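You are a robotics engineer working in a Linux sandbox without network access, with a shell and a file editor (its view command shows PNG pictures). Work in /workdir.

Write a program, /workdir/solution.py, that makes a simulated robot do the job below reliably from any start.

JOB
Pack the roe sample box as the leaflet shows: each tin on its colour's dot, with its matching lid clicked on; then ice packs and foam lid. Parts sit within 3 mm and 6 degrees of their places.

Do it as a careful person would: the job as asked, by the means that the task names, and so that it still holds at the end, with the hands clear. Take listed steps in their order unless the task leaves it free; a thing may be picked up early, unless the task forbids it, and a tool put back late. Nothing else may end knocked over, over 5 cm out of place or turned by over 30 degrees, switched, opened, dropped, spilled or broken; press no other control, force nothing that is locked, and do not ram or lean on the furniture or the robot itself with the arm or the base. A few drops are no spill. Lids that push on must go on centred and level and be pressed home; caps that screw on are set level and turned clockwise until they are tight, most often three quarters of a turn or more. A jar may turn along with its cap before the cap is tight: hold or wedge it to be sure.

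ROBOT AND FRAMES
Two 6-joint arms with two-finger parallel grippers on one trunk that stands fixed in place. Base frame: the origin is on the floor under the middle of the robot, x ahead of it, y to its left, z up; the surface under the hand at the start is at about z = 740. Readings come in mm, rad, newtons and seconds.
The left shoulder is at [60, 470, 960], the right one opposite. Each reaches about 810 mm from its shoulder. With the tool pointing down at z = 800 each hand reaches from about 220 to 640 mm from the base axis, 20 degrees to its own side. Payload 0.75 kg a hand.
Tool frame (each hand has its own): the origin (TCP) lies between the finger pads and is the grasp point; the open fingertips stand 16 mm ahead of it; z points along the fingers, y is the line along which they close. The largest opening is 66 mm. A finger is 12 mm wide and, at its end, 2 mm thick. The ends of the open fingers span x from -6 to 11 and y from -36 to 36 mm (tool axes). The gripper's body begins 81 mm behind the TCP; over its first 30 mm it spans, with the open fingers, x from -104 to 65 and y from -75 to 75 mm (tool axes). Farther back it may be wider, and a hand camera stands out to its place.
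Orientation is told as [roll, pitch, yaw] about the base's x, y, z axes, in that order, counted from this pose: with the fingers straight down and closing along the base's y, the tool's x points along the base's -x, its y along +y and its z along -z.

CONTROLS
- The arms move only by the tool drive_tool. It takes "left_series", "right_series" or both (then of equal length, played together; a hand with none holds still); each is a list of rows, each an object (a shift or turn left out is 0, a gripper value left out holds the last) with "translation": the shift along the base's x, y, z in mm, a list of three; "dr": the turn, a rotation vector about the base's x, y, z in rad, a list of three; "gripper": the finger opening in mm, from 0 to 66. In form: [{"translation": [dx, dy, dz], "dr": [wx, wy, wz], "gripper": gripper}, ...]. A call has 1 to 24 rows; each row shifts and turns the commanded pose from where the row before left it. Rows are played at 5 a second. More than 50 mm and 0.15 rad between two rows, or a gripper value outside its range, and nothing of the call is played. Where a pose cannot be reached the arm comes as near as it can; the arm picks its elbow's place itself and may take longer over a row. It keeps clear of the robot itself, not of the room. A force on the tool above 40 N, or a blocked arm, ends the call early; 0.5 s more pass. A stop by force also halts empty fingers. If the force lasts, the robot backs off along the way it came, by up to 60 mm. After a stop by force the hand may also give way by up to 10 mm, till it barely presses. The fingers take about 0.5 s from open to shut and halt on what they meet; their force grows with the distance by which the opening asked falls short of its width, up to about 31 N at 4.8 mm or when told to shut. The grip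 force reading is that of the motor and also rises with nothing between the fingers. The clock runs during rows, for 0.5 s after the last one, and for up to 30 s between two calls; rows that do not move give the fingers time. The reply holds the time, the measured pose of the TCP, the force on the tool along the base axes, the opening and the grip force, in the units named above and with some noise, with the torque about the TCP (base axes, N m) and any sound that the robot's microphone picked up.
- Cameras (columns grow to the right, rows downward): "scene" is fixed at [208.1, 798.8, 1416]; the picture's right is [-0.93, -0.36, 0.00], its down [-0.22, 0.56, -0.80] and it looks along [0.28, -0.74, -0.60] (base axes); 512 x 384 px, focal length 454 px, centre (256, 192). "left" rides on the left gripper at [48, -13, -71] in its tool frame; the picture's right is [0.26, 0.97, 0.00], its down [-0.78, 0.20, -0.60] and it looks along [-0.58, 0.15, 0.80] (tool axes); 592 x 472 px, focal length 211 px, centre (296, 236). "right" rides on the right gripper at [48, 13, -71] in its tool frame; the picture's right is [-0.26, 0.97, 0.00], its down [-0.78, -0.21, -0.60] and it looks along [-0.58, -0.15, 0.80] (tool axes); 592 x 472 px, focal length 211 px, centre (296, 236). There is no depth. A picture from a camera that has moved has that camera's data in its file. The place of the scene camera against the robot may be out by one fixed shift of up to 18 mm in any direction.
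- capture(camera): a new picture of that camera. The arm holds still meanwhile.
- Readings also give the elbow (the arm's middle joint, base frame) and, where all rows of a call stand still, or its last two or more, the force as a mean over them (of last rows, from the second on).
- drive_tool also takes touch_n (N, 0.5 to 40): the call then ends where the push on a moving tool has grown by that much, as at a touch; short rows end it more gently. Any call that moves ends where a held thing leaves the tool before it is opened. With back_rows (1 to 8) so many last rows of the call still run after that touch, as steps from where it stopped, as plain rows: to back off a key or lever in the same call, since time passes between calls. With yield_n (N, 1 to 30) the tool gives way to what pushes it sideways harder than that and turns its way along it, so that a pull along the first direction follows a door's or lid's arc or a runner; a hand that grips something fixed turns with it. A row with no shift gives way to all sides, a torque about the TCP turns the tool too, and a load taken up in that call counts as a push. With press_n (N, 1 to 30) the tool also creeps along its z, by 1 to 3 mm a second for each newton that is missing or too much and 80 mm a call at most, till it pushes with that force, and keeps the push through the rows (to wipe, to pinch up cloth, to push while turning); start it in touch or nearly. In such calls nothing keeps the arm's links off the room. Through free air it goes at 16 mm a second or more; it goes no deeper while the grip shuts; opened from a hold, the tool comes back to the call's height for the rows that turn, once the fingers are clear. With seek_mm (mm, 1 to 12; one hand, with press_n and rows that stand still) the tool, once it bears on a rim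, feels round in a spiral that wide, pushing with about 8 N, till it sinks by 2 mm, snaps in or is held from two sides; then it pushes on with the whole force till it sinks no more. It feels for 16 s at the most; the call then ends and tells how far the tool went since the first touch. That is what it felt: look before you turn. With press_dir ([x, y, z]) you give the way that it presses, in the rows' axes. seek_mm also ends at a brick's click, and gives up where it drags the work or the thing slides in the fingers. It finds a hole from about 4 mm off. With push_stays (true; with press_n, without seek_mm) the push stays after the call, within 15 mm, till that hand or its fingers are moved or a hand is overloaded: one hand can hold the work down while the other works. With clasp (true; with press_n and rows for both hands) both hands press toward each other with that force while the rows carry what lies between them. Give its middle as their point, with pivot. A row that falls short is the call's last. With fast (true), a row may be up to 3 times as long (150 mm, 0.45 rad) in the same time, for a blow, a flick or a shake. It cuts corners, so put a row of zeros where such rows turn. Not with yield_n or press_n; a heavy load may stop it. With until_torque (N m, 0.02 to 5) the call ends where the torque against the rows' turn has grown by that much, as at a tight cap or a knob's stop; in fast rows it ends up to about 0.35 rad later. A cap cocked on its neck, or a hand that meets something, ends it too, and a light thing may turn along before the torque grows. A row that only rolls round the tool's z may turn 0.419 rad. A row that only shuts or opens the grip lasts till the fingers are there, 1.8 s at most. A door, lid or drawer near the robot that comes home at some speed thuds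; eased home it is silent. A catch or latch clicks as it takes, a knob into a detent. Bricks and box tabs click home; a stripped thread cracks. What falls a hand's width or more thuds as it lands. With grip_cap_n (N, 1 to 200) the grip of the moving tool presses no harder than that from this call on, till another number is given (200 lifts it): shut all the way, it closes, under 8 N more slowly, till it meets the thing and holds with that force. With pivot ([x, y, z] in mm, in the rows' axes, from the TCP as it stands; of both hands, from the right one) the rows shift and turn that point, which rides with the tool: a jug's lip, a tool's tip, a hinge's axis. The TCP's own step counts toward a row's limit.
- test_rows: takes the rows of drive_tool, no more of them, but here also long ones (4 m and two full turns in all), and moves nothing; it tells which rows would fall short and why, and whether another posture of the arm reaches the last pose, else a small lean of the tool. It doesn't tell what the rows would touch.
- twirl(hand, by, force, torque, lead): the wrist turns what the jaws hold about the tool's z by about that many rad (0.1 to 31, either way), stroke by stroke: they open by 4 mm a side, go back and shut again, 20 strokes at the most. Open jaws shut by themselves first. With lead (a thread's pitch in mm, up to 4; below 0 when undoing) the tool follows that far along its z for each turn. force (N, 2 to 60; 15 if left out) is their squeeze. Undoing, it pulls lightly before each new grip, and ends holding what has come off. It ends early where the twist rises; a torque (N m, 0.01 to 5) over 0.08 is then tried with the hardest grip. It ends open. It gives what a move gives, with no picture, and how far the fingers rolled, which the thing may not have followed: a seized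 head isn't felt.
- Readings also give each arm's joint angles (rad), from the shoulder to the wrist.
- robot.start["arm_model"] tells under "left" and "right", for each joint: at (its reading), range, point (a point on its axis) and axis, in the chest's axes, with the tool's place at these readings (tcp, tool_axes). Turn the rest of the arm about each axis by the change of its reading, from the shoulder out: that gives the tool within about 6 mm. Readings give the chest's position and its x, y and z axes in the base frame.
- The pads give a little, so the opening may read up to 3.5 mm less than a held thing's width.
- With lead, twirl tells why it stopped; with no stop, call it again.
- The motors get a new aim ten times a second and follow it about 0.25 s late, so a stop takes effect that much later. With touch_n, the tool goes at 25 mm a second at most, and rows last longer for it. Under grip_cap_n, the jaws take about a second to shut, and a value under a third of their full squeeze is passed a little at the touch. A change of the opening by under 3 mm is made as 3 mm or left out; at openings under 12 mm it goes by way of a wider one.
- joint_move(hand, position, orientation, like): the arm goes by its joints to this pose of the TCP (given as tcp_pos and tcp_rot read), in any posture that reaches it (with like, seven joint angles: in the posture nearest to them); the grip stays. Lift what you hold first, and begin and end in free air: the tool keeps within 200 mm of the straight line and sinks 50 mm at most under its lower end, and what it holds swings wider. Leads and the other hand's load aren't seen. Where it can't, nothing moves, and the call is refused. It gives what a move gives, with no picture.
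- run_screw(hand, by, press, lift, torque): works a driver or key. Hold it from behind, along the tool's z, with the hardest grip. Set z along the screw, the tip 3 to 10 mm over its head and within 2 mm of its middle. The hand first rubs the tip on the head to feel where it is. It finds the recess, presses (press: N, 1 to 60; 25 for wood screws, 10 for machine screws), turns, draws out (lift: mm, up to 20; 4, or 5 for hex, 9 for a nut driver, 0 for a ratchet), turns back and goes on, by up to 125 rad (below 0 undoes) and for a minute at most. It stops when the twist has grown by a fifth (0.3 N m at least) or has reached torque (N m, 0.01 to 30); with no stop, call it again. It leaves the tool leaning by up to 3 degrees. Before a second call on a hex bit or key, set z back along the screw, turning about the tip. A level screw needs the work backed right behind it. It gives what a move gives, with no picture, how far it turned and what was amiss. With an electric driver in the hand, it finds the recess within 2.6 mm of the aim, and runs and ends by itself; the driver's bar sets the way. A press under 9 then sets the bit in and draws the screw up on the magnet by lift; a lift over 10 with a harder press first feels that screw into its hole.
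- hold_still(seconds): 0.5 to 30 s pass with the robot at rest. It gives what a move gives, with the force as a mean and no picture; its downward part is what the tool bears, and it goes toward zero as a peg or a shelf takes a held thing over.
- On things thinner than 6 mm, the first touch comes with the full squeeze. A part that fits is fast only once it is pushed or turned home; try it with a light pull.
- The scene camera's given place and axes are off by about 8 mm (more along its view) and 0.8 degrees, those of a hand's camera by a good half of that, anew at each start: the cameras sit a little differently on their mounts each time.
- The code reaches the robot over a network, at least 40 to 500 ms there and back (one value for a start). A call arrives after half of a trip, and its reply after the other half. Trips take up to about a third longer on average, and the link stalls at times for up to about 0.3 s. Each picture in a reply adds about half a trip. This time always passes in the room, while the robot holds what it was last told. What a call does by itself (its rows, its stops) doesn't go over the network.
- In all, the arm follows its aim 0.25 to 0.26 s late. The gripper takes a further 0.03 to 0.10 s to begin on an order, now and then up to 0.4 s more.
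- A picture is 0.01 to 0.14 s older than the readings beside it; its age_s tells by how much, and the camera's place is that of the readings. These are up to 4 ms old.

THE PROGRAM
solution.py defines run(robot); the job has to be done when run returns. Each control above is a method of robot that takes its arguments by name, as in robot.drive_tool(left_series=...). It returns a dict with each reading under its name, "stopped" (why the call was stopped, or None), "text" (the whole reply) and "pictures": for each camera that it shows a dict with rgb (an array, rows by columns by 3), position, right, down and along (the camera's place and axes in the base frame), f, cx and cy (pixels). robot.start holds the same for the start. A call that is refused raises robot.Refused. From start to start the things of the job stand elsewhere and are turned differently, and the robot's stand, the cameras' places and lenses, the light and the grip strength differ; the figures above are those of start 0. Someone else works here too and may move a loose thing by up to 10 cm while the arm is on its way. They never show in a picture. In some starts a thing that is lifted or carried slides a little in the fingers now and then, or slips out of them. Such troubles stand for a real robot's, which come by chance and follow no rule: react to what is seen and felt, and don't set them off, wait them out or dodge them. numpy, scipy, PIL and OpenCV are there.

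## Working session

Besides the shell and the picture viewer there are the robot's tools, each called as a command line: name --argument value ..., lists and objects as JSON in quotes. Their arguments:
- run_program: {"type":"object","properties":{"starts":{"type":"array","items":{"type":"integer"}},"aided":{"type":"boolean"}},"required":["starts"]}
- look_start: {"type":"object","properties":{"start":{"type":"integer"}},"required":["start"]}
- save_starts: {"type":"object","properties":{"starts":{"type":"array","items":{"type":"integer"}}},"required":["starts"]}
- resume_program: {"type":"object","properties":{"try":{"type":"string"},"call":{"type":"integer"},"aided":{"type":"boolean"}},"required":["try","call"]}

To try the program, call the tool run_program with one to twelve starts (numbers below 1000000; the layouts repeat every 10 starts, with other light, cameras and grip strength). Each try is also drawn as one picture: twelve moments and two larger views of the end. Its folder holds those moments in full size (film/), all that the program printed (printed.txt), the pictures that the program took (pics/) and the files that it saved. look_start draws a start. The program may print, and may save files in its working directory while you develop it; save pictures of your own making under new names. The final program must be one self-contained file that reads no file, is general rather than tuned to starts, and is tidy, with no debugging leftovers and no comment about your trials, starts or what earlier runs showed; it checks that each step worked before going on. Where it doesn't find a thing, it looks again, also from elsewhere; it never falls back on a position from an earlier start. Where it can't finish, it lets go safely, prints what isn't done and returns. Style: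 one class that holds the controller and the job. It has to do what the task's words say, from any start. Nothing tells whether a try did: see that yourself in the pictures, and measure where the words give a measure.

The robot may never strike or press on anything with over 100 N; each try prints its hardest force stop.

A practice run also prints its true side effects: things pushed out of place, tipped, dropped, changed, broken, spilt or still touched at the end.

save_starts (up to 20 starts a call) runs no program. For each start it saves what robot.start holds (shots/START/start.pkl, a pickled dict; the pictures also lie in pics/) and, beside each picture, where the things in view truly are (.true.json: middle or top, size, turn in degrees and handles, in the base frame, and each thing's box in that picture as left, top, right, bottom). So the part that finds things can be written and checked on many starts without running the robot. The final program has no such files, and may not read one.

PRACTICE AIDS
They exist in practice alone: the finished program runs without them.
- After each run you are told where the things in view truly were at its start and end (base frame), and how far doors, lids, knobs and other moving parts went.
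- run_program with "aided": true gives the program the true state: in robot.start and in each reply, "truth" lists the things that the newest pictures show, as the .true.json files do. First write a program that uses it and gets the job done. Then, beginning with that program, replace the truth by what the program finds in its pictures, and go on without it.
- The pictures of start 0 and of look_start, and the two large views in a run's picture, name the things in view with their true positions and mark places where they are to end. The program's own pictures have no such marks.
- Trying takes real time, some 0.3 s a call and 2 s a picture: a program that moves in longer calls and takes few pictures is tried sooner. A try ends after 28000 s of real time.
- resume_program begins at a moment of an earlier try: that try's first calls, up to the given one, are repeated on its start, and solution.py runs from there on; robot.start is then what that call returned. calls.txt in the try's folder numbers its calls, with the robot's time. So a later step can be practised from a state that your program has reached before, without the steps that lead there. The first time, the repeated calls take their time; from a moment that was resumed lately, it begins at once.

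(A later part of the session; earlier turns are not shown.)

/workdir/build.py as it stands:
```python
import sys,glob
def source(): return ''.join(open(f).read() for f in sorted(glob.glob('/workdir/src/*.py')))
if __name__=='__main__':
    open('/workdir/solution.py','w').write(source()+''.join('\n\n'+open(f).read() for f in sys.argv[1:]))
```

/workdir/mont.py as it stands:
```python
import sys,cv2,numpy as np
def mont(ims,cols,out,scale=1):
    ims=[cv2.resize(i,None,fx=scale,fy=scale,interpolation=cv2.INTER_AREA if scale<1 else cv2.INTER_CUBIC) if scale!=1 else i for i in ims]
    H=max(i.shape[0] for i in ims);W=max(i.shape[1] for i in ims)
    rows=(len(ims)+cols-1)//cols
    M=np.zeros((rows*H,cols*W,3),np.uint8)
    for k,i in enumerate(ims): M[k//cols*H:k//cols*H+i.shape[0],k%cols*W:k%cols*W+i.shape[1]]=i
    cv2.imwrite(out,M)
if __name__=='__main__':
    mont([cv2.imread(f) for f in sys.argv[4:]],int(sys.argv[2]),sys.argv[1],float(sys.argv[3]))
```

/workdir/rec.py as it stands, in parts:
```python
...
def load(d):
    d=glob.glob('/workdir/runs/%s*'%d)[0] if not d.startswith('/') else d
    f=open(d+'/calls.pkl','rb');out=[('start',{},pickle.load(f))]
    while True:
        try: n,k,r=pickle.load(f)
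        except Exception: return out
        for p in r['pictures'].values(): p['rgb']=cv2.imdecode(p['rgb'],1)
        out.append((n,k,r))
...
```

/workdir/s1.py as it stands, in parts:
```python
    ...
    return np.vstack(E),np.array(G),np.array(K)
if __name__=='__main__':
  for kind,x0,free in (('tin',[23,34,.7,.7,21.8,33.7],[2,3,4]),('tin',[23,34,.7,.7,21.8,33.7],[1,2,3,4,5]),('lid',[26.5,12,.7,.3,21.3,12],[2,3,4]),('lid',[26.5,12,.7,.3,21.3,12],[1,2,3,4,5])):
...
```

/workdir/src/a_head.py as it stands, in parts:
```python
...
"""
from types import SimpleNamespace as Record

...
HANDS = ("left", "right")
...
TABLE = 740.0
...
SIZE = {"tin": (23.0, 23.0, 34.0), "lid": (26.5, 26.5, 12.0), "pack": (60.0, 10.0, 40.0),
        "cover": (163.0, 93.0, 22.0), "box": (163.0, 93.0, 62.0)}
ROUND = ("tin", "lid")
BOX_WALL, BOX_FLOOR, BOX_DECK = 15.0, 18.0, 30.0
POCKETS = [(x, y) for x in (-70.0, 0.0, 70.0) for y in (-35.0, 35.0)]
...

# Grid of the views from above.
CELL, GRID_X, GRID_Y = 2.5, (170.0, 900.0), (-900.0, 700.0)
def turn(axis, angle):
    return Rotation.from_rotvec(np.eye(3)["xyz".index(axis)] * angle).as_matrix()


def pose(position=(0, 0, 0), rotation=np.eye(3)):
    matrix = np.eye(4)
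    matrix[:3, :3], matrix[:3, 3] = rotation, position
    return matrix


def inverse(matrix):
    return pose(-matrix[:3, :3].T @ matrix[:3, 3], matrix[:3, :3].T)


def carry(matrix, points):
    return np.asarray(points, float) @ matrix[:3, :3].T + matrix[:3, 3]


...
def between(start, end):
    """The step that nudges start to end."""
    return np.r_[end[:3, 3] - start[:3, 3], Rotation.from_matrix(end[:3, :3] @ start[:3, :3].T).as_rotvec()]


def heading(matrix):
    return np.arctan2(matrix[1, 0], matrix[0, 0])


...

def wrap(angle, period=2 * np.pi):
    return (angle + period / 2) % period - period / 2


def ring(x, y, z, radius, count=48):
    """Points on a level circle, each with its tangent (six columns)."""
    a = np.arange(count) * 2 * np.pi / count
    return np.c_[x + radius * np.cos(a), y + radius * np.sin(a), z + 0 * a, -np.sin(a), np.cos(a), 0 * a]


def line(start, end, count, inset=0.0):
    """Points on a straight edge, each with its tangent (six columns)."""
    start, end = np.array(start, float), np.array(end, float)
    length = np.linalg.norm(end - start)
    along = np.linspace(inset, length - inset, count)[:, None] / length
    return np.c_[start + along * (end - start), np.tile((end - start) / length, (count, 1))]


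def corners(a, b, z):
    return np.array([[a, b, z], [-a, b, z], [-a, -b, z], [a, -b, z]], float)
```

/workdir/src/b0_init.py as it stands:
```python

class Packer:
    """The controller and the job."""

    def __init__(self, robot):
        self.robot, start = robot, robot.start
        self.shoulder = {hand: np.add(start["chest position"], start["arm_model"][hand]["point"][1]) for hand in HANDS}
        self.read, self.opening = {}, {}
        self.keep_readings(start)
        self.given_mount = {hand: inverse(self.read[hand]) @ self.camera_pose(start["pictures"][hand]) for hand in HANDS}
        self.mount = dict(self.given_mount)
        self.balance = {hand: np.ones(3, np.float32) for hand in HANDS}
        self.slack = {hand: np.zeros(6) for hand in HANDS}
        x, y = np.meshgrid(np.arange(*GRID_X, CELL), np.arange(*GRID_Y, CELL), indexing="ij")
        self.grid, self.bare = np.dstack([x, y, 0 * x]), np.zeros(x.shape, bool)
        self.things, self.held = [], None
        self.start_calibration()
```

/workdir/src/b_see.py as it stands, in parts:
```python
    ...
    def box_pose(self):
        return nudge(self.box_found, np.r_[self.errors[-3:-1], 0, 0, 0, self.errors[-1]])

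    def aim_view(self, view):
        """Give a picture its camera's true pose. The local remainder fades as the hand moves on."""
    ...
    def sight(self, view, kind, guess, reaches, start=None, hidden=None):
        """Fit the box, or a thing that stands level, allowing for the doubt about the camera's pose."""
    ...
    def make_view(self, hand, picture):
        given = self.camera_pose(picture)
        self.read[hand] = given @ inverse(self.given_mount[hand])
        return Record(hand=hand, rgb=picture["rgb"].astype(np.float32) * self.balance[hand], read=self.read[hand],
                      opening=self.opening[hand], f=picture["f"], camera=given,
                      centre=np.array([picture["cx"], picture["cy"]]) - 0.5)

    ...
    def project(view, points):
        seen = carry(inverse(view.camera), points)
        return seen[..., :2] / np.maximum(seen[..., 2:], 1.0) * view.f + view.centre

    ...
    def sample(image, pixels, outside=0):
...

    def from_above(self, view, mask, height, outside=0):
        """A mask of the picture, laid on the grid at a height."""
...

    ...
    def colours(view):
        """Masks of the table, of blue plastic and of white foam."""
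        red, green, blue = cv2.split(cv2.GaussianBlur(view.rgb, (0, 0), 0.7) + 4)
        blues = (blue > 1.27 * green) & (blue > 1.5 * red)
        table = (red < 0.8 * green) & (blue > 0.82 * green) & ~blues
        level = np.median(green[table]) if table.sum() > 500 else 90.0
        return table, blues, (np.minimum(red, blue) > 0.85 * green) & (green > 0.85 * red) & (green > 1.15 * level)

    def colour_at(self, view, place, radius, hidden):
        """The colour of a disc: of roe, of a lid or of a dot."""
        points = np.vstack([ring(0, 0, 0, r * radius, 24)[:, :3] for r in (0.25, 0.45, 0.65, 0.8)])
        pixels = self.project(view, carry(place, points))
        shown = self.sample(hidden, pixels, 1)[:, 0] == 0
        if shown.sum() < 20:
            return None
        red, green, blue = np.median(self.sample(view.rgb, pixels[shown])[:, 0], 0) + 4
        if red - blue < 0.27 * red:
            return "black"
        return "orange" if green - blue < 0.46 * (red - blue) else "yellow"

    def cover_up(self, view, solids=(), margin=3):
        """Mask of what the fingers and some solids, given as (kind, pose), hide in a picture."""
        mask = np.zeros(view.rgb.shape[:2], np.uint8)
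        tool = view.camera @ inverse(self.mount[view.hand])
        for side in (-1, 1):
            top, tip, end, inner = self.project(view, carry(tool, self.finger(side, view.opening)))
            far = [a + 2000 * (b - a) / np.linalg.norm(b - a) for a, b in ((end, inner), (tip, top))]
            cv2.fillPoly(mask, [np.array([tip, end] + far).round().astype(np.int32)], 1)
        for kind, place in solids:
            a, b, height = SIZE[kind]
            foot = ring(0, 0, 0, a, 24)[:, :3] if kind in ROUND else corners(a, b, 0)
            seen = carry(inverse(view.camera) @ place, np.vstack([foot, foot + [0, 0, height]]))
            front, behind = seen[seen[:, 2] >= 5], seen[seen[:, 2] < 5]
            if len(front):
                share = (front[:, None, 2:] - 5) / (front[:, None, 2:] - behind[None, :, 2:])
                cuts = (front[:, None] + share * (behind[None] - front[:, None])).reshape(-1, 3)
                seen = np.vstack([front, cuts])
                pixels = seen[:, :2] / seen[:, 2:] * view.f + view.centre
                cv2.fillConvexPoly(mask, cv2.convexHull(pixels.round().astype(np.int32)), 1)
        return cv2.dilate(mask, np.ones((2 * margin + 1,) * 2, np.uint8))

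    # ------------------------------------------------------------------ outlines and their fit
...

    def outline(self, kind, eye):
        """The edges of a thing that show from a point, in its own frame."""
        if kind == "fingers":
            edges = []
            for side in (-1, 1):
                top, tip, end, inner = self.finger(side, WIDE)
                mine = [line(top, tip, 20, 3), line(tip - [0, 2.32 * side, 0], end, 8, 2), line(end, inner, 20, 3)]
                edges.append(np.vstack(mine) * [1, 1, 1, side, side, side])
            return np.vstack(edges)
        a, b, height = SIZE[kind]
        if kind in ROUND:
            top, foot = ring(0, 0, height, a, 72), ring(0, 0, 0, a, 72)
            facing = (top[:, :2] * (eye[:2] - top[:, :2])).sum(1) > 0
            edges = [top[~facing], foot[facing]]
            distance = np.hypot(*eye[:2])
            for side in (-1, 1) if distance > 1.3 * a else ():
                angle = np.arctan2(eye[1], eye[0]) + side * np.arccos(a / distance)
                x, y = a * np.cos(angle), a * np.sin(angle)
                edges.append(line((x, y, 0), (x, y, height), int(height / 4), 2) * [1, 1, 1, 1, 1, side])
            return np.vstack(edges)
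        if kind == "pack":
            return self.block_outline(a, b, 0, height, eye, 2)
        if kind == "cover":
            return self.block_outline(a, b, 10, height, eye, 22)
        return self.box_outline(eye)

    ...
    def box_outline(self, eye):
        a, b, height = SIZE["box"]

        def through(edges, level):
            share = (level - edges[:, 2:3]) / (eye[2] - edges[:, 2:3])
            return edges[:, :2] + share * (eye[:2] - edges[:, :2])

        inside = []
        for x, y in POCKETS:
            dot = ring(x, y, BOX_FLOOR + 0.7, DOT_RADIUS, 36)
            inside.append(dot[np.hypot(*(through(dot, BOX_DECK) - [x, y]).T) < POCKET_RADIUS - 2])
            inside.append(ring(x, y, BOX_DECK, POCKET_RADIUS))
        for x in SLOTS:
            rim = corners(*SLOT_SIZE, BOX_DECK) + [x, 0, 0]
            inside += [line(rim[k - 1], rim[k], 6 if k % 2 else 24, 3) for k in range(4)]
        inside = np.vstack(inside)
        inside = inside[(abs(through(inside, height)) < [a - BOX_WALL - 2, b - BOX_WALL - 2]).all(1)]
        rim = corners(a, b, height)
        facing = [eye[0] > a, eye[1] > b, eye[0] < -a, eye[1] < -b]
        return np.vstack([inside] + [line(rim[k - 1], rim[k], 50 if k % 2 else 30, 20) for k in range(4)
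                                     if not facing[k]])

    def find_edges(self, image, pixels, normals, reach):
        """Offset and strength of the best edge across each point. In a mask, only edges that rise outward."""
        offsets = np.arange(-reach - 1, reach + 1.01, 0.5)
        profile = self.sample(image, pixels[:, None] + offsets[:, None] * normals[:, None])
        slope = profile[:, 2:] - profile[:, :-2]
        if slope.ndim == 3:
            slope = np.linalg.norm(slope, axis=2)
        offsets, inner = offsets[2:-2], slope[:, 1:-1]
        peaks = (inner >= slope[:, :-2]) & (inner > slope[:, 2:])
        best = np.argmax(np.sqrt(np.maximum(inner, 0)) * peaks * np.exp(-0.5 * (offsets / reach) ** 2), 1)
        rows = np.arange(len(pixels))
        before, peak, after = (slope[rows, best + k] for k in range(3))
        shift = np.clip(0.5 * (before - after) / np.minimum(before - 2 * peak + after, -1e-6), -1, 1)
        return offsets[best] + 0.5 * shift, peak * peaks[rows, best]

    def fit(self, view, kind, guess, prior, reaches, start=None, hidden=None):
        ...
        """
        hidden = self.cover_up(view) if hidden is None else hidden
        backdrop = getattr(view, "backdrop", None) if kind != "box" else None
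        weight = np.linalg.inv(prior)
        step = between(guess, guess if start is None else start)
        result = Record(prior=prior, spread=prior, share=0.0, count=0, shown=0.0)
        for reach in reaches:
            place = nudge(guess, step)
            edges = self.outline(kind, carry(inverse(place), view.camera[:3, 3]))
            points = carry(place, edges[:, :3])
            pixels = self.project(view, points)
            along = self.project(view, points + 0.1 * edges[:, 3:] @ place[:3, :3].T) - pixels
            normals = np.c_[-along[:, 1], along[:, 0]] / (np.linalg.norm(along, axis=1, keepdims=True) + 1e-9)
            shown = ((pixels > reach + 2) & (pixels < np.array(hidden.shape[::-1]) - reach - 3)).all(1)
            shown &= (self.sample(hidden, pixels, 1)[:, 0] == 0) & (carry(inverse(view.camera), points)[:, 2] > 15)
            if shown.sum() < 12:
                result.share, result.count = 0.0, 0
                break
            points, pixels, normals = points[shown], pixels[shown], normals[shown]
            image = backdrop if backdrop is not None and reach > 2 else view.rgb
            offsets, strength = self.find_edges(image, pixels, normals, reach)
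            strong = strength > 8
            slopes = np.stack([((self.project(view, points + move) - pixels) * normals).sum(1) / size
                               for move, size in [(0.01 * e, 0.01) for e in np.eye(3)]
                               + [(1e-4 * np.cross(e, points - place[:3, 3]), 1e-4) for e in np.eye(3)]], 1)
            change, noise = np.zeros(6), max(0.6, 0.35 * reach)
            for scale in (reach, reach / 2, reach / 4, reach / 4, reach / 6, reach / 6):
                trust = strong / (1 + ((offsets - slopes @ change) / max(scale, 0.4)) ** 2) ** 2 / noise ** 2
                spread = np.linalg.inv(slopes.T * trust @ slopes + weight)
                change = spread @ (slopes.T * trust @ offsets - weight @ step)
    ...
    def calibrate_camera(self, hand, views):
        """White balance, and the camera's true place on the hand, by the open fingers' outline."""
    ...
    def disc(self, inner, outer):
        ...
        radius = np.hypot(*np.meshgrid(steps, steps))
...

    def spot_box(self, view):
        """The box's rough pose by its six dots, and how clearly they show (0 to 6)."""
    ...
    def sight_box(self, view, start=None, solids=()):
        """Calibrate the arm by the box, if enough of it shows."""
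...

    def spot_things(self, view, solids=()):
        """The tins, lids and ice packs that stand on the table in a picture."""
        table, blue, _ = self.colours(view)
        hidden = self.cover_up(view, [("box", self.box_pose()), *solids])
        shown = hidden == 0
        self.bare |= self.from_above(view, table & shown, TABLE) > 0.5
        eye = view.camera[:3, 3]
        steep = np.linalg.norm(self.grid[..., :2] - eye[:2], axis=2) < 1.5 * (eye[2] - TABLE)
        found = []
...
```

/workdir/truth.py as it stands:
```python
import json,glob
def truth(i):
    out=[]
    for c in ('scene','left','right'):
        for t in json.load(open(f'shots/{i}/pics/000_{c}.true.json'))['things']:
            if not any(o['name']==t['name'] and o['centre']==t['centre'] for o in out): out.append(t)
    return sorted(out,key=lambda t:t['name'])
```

View /workdir/v/a.png

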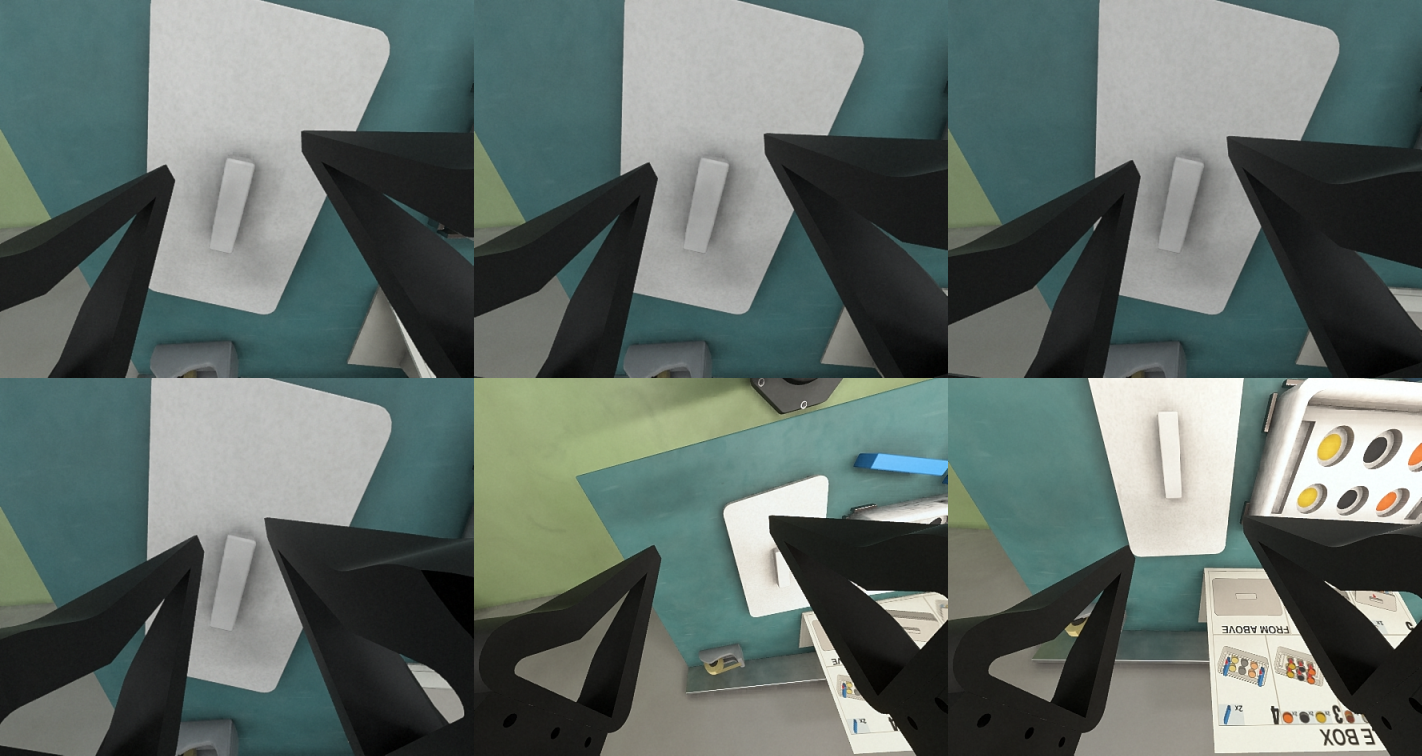

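```bash
cd /workdir; python3 - <<'E'
s=open('src/a_head.py').read()
a=s.index('BOX_WALL, BOX_FLOOR');b=s.index('# Grid of the views')
s=s[:a]+'''TIN_MOUTH = 21.5                # radius within a tin's rim
BOX_WALL, BOX_FLOOR, BOX_DECK, BOX_ROUNDING = 16.0, 14.0, 26.0, 6.0
POCKETS = [(x, y) for x in (-70.0, 0.0, 70.0) for y in (-35.0, 35.0)]
POCKET_RADIUS, DOT_RADIUS = 23.7, 15.7
SLOTS, SLOT_SIZE = (-122.0, 122.0), (10.8, 60.8)
HANDLE = (40.0, 10.0, 44.0)     # of the foam lid ("cover")

'''+s[b:]
open('src/a_head.py','w').write(s)
s=open('src/b_see.py').read()
s=s.replace('''        level = np.median(green[table]) if table.sum() > 500 else 90.0
        return table, blues, (np.minimum(red, blue) > 0.85 * green) & (green > 0.85 * red) & (green > 1.15 * level)
''','''        level = (cv2.blur(green * table, (121, 121)) + 1) / (cv2.blur(table.astype(np.float32), (121, 121)) + 0.011)
        pale = (np.minimum(red, blue) > 0.82 * green) & (green > 0.82 * red) & (green > 1.1 * level)
        return table & (green > 0.42 * level), blues, pale
''')
a=s.index('        a, b, height = SIZE[kind]\n        if kind in ROUND:\n            top, foot');b=s.index('        if kind == "pack":\n            return self.block_outline')
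s=s[:a]+'''        a, b, height = SIZE[kind]
        if kind in ROUND:
            top, foot = ring(0, 0, height, a - 0.2, 72), ring(0, 0, 1.5 if kind == "tin" else 0.3, a - 0.1, 72)
            facing = (top[:, :2] * (eye[:2] - top[:, :2])).sum(1) > 0
            edges = [ring(0, 0, height, TIN_MOUTH, 72) if kind == "tin" and fine else top[~facing], foot[facing]]
            distance = np.hypot(*eye[:2])
            for side in (-1, 1) if distance > 1.3 * a else ():
                angle = np.arctan2(eye[1], eye[0]) + side * np.arccos(a / distance)
                x, y = a * np.cos(angle), a * np.sin(angle)
                edges.append(line((x, y, 0), (x, y, height), int(height / 4), 2) * [1, 1, 1, 1, 1, side])
            return np.vstack(edges)
'''+s[b:]
s=s.replace('def outline(self, kind, eye):\n        """The edges of a thing that show from a point, in its own frame."""','def outline(self, kind, eye, fine):\n        """The edges of a thing that show from a point, in its own frame: its contour, or its sharpest ones."""')
a=s.index('        rim = corners(a, b, height)\n        facing');b=s.index('    def find_edges')
s=s[:a]+'''        edges = [inside]
        for axes, half, other in [(turn("z", k * np.pi / 2), *((b, a) if k % 2 else (a, b))) for k in range(4)]:
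            for outward, middle in ((1, half - BOX_ROUNDING), (-1, half - BOX_WALL + BOX_ROUNDING)):
                across, above = outward * (eye @ axes[:, 0] - middle), eye[2] - height + BOX_ROUNDING
                if across < -5:
                    slant = BOX_ROUNDING / np.hypot(across, above)
                    x, z = middle + outward * above * slant, height - BOX_ROUNDING - across * slant
                    edges.append(line(axes @ (x, -other, z), axes @ (x, other, z), int(other / (3 if outward > 0 else 6)), 28))
        return np.vstack(edges)

'''+s[b:]
s=s.replace('''            edges = self.outline(kind, carry(inverse(place), view.camera[:3, 3]))
''','''            coarse = backdrop is not None and reach > 2
            edges = self.outline(kind, carry(inverse(place), view.camera[:3, 3]), not coarse)
''').replace('''            image = backdrop if backdrop is not None and reach > 2 else view.rgb
            offsets, strength = self.find_edges(image, pixels, normals, reach)
''','''            offsets, strength = self.find_edges(backdrop if coarse else view.rgb, pixels, normals, reach)
''')
open('src/b_see.py','w').write(s)
E
cat > t1.py <<'E'
import sys,pickle,time
from truth import truth
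from mont import mont
import build
exec(compile(build.source(),'src','exec'))
np.set_printoptions(suppress=True,linewidth=200,precision=2)
def prep(n,verbose=False):
    st,log=pickle.load(open(f'runs/006_start{n}/log.pkl','rb'));p=Packer(Record(start=st))
    V=[p.make_view(d['hand'],d['pictures'][d['hand']]) for d in log if d['tag']=='cap']
    for h in HANDS: ok=p.calibrate_camera(h,[v for v in V if v.hand==h]); verbose and print(h,ok,between(p.given_mount[h],p.mount[h]),p.balance[h])
    for v in V: p.aim_view(v); v.score=p.spot_box(v)[0]
    p.box_found=p.spot_box(max(V,key=lambda v:v.score))[1];s=''
    for v in sorted(V,key=lambda v:-v.score):
        p.aim_view(v);sc,g=p.spot_box(v)
        ok=p.sight_box(v,g if sc>1.5 and np.linalg.norm(between(g,p.box_pose()))<50 else None);s+='%s%.1f%s '%(v.hand[0],v.score,'+' if ok else '-')
    verbose and print(s,p.box_pose()[:3,3],np.degrees(heading(p.box_pose())))
    return p,V
E
cat > t3.py <<'E'
from t1 import *
rows=[]
for n in (0,1,2,3,4,5,16,17,18,19):
    p,V=prep(n);T=truth(n);tb=[t for t in T if 'sample' in t['name']][0]
    G=pose(tb['centre'][:2]+[740],turn('z',-np.pi/2))@inverse(p.box_pose())
    for k,v in enumerate(V):
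        p.aim_view(v); hid=p.cover_up(v,[('box',p.box_pose())]);table,blue,_=p.colours(v);v.backdrop=cv2.GaussianBlur(255*(table|blue|(hid>0)).astype(np.float32),(0,0),.8)
        for t in T:
            if 'tin' not in t['name']: continue
            kind='tin' if 'roe' in t['name'] else 'lid';g=inverse(G)@pose(t['centre'][:2]+[740]);e=v.camera[:3,3]
            if np.linalg.norm(e[:2]-g[:2,3])>1.2*(e[2]-740): continue
            mid=g[:3,3]+[0,0,SIZE[kind][2]/2];F={}
            for kk in ROUND:
                c=e+(mid-e)*(740+SIZE[kk][2]/2-e[2])/(mid[2]-e[2]);F[kk]=p.sight(v,kk,pose([*c[:2],740]),(8,6,3,2,1.5),hidden=hid)
            f=F[kind]
            if f.shown<.85: continue
            top=f.pose@pose([0,0,SIZE[kind][2]]);a=np.linspace(0,2*np.pi,64)[:,None];r=np.arange(8,18.)[None]
            px=p.sample(v.rgb,p.project(v,carry(top,np.dstack([r*np.cos(a),r*np.sin(a),0*r*a]))));L=px.sum(2)
            tex=np.median(abs(np.diff(L,axis=0)))/(np.median(L)+60);m=np.median(px.reshape(-1,3),0)+4
            rows.append((t['name'],F['tin'].share,F['lid'].share,F['tin'].surprise,F['lid'].surprise,tex,(m[0]-m[2])/m[0],(m[1]-m[2])/(m[0]-m[2]+1e-3),m[1]/m[0],np.linalg.norm(f.pose[:2,3]-g[:2,3]),f.pose[2,3]-740))
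pickle.dump(rows,open('v/rows.pkl','wb'))
for nm in sorted({r[0] for r in rows}):
    A=np.array([r[1:] for r in rows if r[0]==nm]);print(nm,len(A),'tin>lid',np.mean(A[:,0]>A[:,1]).round(2));print(np.percentile(A,[3,50,97],axis=0).round(3).astype(str).tolist().__str__().replace("'",""))
E
python3 t3.py
```

```text
black roe tin 73 tin>lid 0.97
[[0.231, 0.169, 0.342, 0.168, 0.017, -0.295, -0.356, 0.939, 0.347, -3.565], [0.926, 0.513, 1.03, 0.406, 0.106, 0.003, 0.469, 0.997, 1.434, -1.153], [0.975, 0.663, 2.127, 1.292, 0.324, 0.117, 1.351, 1.324, 15.872, 2.908]]
black tin lid 57 tin>lid 0.02
[[0.095, 0.114, 0.129, 0.125, 0.013, -0.389, 0.001, 0.95, 0.365, -3.675], [0.393, 1.0, 0.304, 0.834, 0.035, -0.028, 0.676, 1.006, 1.519, -1.037], [0.663, 1.0, 1.16, 2.075, 0.067, 0.065, 5.975, 1.349, 4.619, 1.424]]
orange roe tin 78 tin>lid 0.94
[[0.112, 0.126, 0.216, 0.087, 0.013, -0.361, 0.065, 0.39, 0.189, -1.504], [0.782, 0.417, 0.652, 0.24, 0.076, 0.8, 0.273, 0.418, 0.856, 0.256], [0.923, 0.538, 1.332, 0.553, 0.162, 0.864, 0.679, 1.338, 12.844, 5.911]]
orange tin lid 67 tin>lid 0.19
[[0.092, 0.089, 0.119, 0.119, 0.007, -0.373, -0.008, 0.526, 0.394, -2.185], [0.455, 0.897, 0.354, 0.407, 0.01, 0.689, 0.427, 0.62, 1.562, -0.657], [0.597, 0.975, 0.93, 1.078, 0.019, 0.829, 0.483, 1.362, 4.141, 0.596]]
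yellow roe tin 58 tin>lid 0.95
[[0.163, 0.167, 0.258, 0.104, 0.008, -0.453, -0.009, 0.756, 0.262, -2.138], [0.708, 0.442, 0.622, 0.268, 0.042, 0.514, 0.558, 0.774, 1.427, 0.476], [0.878, 0.572, 1.502, 0.92, 0.158, 0.547, 0.58, 1.432, 13.904, 6.111]]
yellow tin lid 57 tin>lid 0.16
[[0.089, 0.09, 0.115, 0.103, 0.005, -0.329, -0.484, 0.853, 0.258, -2.111], [0.467, 0.872, 0.365, 0.44, 0.013, 0.706, 0.825, 0.88, 1.4, -0.628], [0.639, 1.0, 0.777, 1.183, 0.018, 0.794, 0.999, 1.407, 9.076, 2.798]]
```

```bash
cd /workdir; python3 - <<'E'
s=open('src/b_see.py').read()
a=s.index('    def colour_at(');b=s.index('    def cover_up(')
s=s[:a]+'''    def colour_of(self, view, kind, place, hidden):
        """The colour of a tin's roe, of a lid or of a dot."""
        height, radius = (0, 10) if kind == "dot" else (SIZE[kind][2], 16)
        points = np.vstack([ring(0, 0, height, share * radius, 24)[:, :3] for share in (0.3, 0.6, 0.8, 1.0)])
        pixels = self.project(view, carry(place, points))
        shown = self.sample(hidden, pixels, 1)[:, 0] == 0
        if shown.sum() < 20:
            return None
        red, green, blue = np.median(self.sample(view.rgb, pixels[shown])[:, 0], 0) + 4
        if red - blue < 0.22 * red:
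            return "black"
        return "orange" if green - blue < (0.43 if kind == "tin" else 0.62) * (red - blue) else "yellow"

'''+s[b:]
s=s[:s.index('    def spot_things(')].rstrip()+'\n'
open('src/b_see.py','w').write(s)
s=open('src/b0_init.py').read()
s=s.replace('''        self.grid, self.bare = np.dstack([x, y, 0 * x]), np.zeros(x.shape, bool)
''','''        self.grid = np.dstack([x, y, 0 * x])
        self.bare, self.pale, self.leaflet = np.zeros(x.shape, bool), np.zeros(x.shape, bool), 0 * x
''')
open('src/b0_init.py','w').write(s)
E
mv src/b0_init.py src/a_init.py
cat > src/b_things.py <<'E'

    def sight_thing(self, view, kind, guess, hidden, search=6.0):
        """Fit a thing that stands on the table, within so many mm of a guess."""
        table, blue, pale = view.masks
        backdrop = ~blue if kind == "pack" else ~pale if kind == "cover" else table | blue | (hidden > 0)
        view.backdrop = cv2.GaussianBlur(255 * backdrop.astype(np.float32), (0, 0), 0.8)
        span = np.clip(search * view.f / np.linalg.norm(view.camera[:3, 3] - guess[:3, 3]), 4, 24)
        fit = self.sight(view, kind, guess, (round(span), round(span * 0.7), 3, 2, 1.5), hidden=hidden)
        view.backdrop = None
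        fit.kind, fit.colour = kind, self.colour_of(view, kind, fit.pose, hidden) if kind in ROUND else None
        fit.sound = fit.share > (0.55 if kind == "tin" else 0.68) and fit.shown > 0.4 and fit.surprise < 6
        return fit

    def spot_things(self, view, hidden):
        """The tins, lids and ice packs that stand on the table in a picture."""
        table, blue, _ = view.masks
        shown, eye = hidden == 0, view.camera[:3, 3]
        steep = np.linalg.norm(self.grid[..., :2] - eye[:2], axis=2) < 1.6 * (eye[2] - TABLE)
        solid, guesses = ~table & ~blue & shown, []
        for kind in ROUND:
            radius, _, height = SIZE[kind]
            foot = np.minimum(*(self.from_above(view, solid | ~shown, TABLE + z, 1) for z in (height / 2, height)))
            around = np.maximum(*(self.from_above(view, ~solid & shown, TABLE + z) for z in (0, height)))
            filled = cv2.filter2D(foot, -1, self.disc(0, radius - 1))
            score = filled + cv2.filter2D(around, -1, self.disc(radius + 1, radius + 7))
            top = cv2.filter2D(self.from_above(view, solid, TABLE + height), -1, self.disc(0, radius))
            score *= (filled > 0.8) & (top > 0.7) & steep
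            for cell in np.argwhere((score > 1.3) & (score == cv2.dilate(score, np.ones((17, 17))))):
                guesses.append((kind, pose(self.grid[tuple(cell)] + [0, 0, TABLE])))
        foot = (self.from_above(view, blue & shown, TABLE + SIZE["pack"][2])
                * self.from_above(view, blue | ~shown, TABLE + 10, 1) > 0.5) & steep
        count, labels = cv2.connectedComponents(cv2.morphologyEx(foot.astype(np.uint8), cv2.MORPH_CLOSE, np.ones((3, 3))))
        for label in range(1, count):
            middle, sides, angle = cv2.minAreaRect(self.grid[labels == label][:, :2].astype(np.float32))
            if 95 < max(sides) < 150 and 10 < min(sides) < 45:
                guesses.append(("pack", pose([*middle, TABLE], turn("z", np.radians(angle + 90 * (sides[1] > sides[0]))))))
        found = []
        for fit in sorted((self.sight_thing(view, *guess, hidden) for guess in guesses), key=lambda one: -one.share):
            if fit.sound and fit.shown > 0.6 and all(distance(fit.pose, other.pose) > 28 for other in found):
                found.append(fit)
        return found

    def take_stock(self, view):
        """Bring the list of things on the table up to date with a picture."""
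        view.masks = table, _, pale = self.colours(view)
        hidden = self.cover_up(view, [("box", self.box_pose())] + self.carried(view))
        self.bare |= self.from_above(view, table & (hidden == 0), TABLE) > 0.5
        self.pale |= self.from_above(view, pale & (hidden == 0), TABLE + SIZE["cover"][2]) > 0.5
        for thing in self.loose():
            middle = ring(0, 0, SIZE[thing.kind][2] / 2, 8, 12)[:, :3]
            if (self.sample((table & (hidden == 0)).astype(np.float32), self.project(view, carry(thing.pose, middle))) > 0.5).all():
                thing.doubt += 1 / self.range_to(view, thing.pose) ** 2
        for fit in self.spot_things(view, hidden):
            known = [thing for thing in self.loose() if distance(thing.pose, fit.pose) < 30 and thing.kind != "cover"]
            if not known:
                known = [Record(votes=Counter(), weight=0.0, packed=False)]
                self.things += known
            self.note(known[0], view, fit)
        self.things = [thing for thing in self.things if thing.packed or thing.doubt < 0.3 * thing.weight]

    @staticmethod
    def range_to(view, place):
        return np.linalg.norm(view.camera[:3, 3] - place[:3, 3]) / 100

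    def note(self, thing, view, fit):
        """Take a sighting into a thing's record: a near one counts for more, and so does a late one."""
        weight = (fit.share * fit.shown / self.range_to(view, fit.pose)) ** 2
        thing.votes[fit.kind, fit.colour] += weight
        thing.kind, thing.colour = thing.votes.most_common(1)[0][0]
        if thing.kind == fit.kind and weight > 0.6 * thing.weight:
            thing.pose, thing.weight = upright(fit.pose, TABLE), min(weight, 0.1)
        thing.doubt = 0.0

    def loose(self, kind=None, colour=None):
        return [thing for thing in self.things if not thing.packed and thing is not getattr(self.held, "thing", None)
                and (kind is None or (thing.kind, thing.colour) == (kind, colour))]

    def carried(self, view):
        """What the hand holds in a picture, as a list of solids."""
        if self.held is None or self.held.hand != view.hand:
            return []
        return [(self.held.thing.kind, view.camera @ inverse(self.mount[view.hand]) @ self.held.pose)]

    def spot_cover(self, views):
        """Find the foam lid as a pale oblong on the table, and the leaflet as what else is pale behind the box."""
        pale = self.pale & ~self.bare
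        signs = pale - 1.5 * self.bare.astype(np.float32)
        steps = np.arange(-84, 85) * CELL
        best = (0.0, None)
        for angle in np.radians(np.arange(0, 180, 3)):
            along, across = abs(np.tensordot(turn("z", -angle)[:2, :2], np.meshgrid(steps, steps, indexing="ij"), 1))
            outside = np.maximum(along - SIZE["cover"][0], across - SIZE["cover"][1])
            inner, border = (outside < -4).astype(np.float32), ((outside > 4) & (outside < 20)).astype(np.float32)
            score = cv2.filter2D(signs, -1, inner / inner.sum() - 0.5 * border / border.sum(), borderType=cv2.BORDER_CONSTANT)
            cell = np.unravel_index(score.argmax(), score.shape)
            if score[cell] > best[0]:
                best = (score[cell], pose(self.grid[cell] + [0, 0, TABLE], turn("z", angle)))
        self.things = [thing for thing in self.things if thing.packed or thing.kind != "cover"]
        if best[0] > 0.8:
            cover = Record(kind="cover", colour=None, pose=best[1], votes=Counter(), weight=0.01, doubt=0.0, packed=False)
            self.things.append(cover)
            pale &= ~self.footprint("cover", cover.pose, 40)
            for view in views:
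                fit = self.sight_thing(view, "cover", best[1], self.cover_up(view, [("box", self.box_pose())]), 15)
                if fit.sound and fit.shown > 0.6:
                    self.note(cover, view, fit)
        pale &= self.grid[..., 0] > self.box_pose()[0, 3] + SIZE["box"][1] + 30
        sheet = cv2.morphologyEx(pale.astype(np.uint8), cv2.MORPH_CLOSE, np.ones((9, 9)))
        sheet = cv2.morphologyEx(sheet, cv2.MORPH_OPEN, np.ones((25, 25)))
        self.leaflet = np.minimum(LEAFLET_SLOPE * CELL * cv2.distanceTransform(sheet, cv2.DIST_L2, 3), LEAFLET_HEIGHT)

    def footprint(self, kind, place, margin=0.0):
        """The cells of the grid under a thing."""
        along, across = np.moveaxis(abs((self.grid - place[:3, 3]) @ place[:3, :2]), -1, 0)
        a, b, _ = SIZE[kind]
        return np.hypot(along, across) < a + margin if kind in ROUND else (along < a + margin) & (across < b + margin)
E
python3 - <<'E'
s=open('/workdir/src/a_head.py').read()
s=s.replace('from types import','from collections import Counter\nfrom types import')
s=s.replace('''
# Grid of the views''','''LEAFLET_SLOPE, LEAFLET_HEIGHT = 2.5, 260.0

# Grid of the views''')
s=s.replace('''def wrap(''','''def distance(one, other):
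    return np.linalg.norm(one[:2, 3] - other[:2, 3])


def upright(matrix, height):
    return pose([*matrix[:2, 3], height], turn("z", heading(matrix)))


def raised(matrix, height):
    return pose([0, 0, height]) @ matrix


def wrap(''')
open('/workdir/src/a_head.py','w').write(s)
E
cat > t4.py <<'E'
from t1 import *
def report(p,n):
    T=truth(n%20);tb=[t for t in T if 'sample' in t['name']][0];G=pose(tb['centre'][:2]+[740],turn('z',-np.pi/2))@inverse(p.box_pose());s='';used=[]
    for th in p.things:
        c=(G@th.pose)[:3,3];m=min(T,key=lambda t:np.hypot(*(c[:2]-t['centre'][:2])));e=np.hypot(*(c[:2]-m['centre'][:2]))
        nm={'tin':'%s roe tin'%th.colour,'lid':'%s tin lid'%th.colour,'pack':'small ice pack','cover':'foam box lid'}[th.kind]
        if nm!=m['name'] or e>25: s+=' [BAD %s %s w%.3f near %s %.0f]'%(nm,c[:2].round(),th.weight,m['name'],e)
        else: used.append(m);s+=' %s%.0f'%(th.kind[0],e)+('/%.0f'%np.degrees(wrap(heading(G@th.pose)-np.radians(m['yaw']),np.pi)) if th.kind not in ROUND else '')
    print(n,s,'MISSING',[(t['name'],t['centre'][:2]) for t in T if t not in used and t is not tb])
def themap(p): return np.dstack([p.bare*120,p.pale*120,(p.leaflet>0)*(80+p.leaflet*.6)]).astype(np.uint8)[::-1,::-1]
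if __name__=='__main__':
  ims=[]
  for n in (0,1,2,3,4,5,16,17,18,19):
    p,V=prep(n);t=time.time()
    for v in V: p.aim_view(v);p.take_stock(v)
    t1=time.time();p.spot_cover(V);report(p,n);ims.append(themap(p))
  print(t1-t,time.time()-t1);mont(ims,3,'v/a.png',.7)
E
python3 t4.py
```

```text
0  t1 l1 t0 t1 t1 l1 l2 l1 p1/-0 t1 p0/0 l1 l2 t0 c0/0 MISSING []
1  l1 l2 t2 t1 l1 t1 l2 t1 t1 p1/0 p0/-0 l0 t1 c0/-0 MISSING [('orange tin lid', [274.0, 302.0])]
2  p2/1 l2 l2 t4 t0 t1 t3 l3 t1 p2/-0 t1 [BAD orange tin lid [554. 305.] w0.017 near yellow roe tin 30] l3 l2 l2 c1/-0 MISSING []
3  t3 l0 l1 t2 l1 t2 l1 l2 t1 t3 l0 c1/0 MISSING [('small ice pack', [275.0, -104.0]), ('small ice pack', [623.0, 6.0]), ('yellow roe tin', [301.0, 168.0])]
4  p1/-0 p2/1 l2 t1 t2 l1 t1 l2 t1 t2 l1 t1 l2 c0/0 MISSING [('orange tin lid', [276.0, -226.0])]
5  [BAD small ice pack [ 400. -194.] w0.053 near small ice pack 32] l0 l2 [BAD orange tin lid [357. 150.] w0.073 near orange tin lid 35] [BAD yellow tin lid [462. 127.] w0.050 near yellow tin lid 39] [BAD yellow tin lid [380. 280.] w0.060 near yellow tin lid 38] [BAD black tin lid [473. 292.] w0.067 near black tin lid 43] [BAD yellow roe tin [586. 273.] w0.065 near yellow roe tin 45] [BAD orange roe tin [574. 148.] w0.050 near orange roe tin 47] [BAD orange roe tin [567.  68.] w0.042 near orange roe tin 40] [BAD orange tin lid [596. 137.] w0.023 near black roe tin 47] [BAD black roe tin [654.  65.] w0.030 near black roe tin 48] [BAD yellow roe tin [672. 263.] w0.052 near yellow roe tin 48] [BAD black tin lid [666.  49.] w0.031 near black roe tin 67] [BAD black roe tin [742. 165.] w0.030 near black roe tin 55] [BAD orange tin lid [479.  46.] w0.097 near orange tin lid 35] p23/-3 [BAD black tin lid [698.  84.] w0.035 near black roe tin 69]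 [BAD foam box lid [ 858. -144.] w0.008 near foam sample box 313] MISSING [('black roe tin', [715.0, 213.0]), ('black roe tin', [633.0, 108.0]), ('black tin lid', [446.0, 325.0]), ('foam box lid', [510.0, -538.0]), ('orange roe tin', [554.0, 190.0]), ('orange roe tin', [552.0, 105.0]), ('orange tin lid', [458.0, 73.0]), ('small ice pack', [397.0, -162.0]), ('yellow roe tin', [638.0, 297.0]), ('yellow roe tin', [553.0, 304.0]), ('yellow tin lid', [355.0, 309.0]), ('yellow tin lid', [443.0, 161.0])]
16  p3/0 t4 l1 t0 l4 t3 t2 t1 p3/-0 l2 [BAD yellow roe tin [719. 239.] w0.009 near yellow tin lid 32] l2 l1 t1 c3/-0 MISSING [('yellow tin lid', [343.0, 467.0])]
17  t1 l1 t1 [BAD black tin lid [703. 171.] w0.030 near black roe tin 37] p1/-0 l0 l2 l1 t1 t2 t2 t2 p1/0 [BAD yellow roe tin [557. 394.] w0.009 near yellow tin lid 35] l2 c1/0 MISSING [('yellow tin lid', [303.0, 374.0])]
18  [BAD orange tin lid [665. 252.] w0.010 near orange roe tin 34] t2 l2 t1 l2 t2 l2 p1/0 t1 t1 l1 l1 l2 t2 p2/-0 c1/-0 MISSING []
19  p6/1 l1 l1 t1 l1 t2 l2 [BAD orange tin lid [704.  65.] w0.015 near yellow roe tin 30] t1 l1 p2/1 t0 t1 [BAD orange tin lid [663. 250.] w0.015 near orange roe tin 31] t1 l1 c1/-0 MISSING []
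4.451770305633545 0.5895044803619385
```

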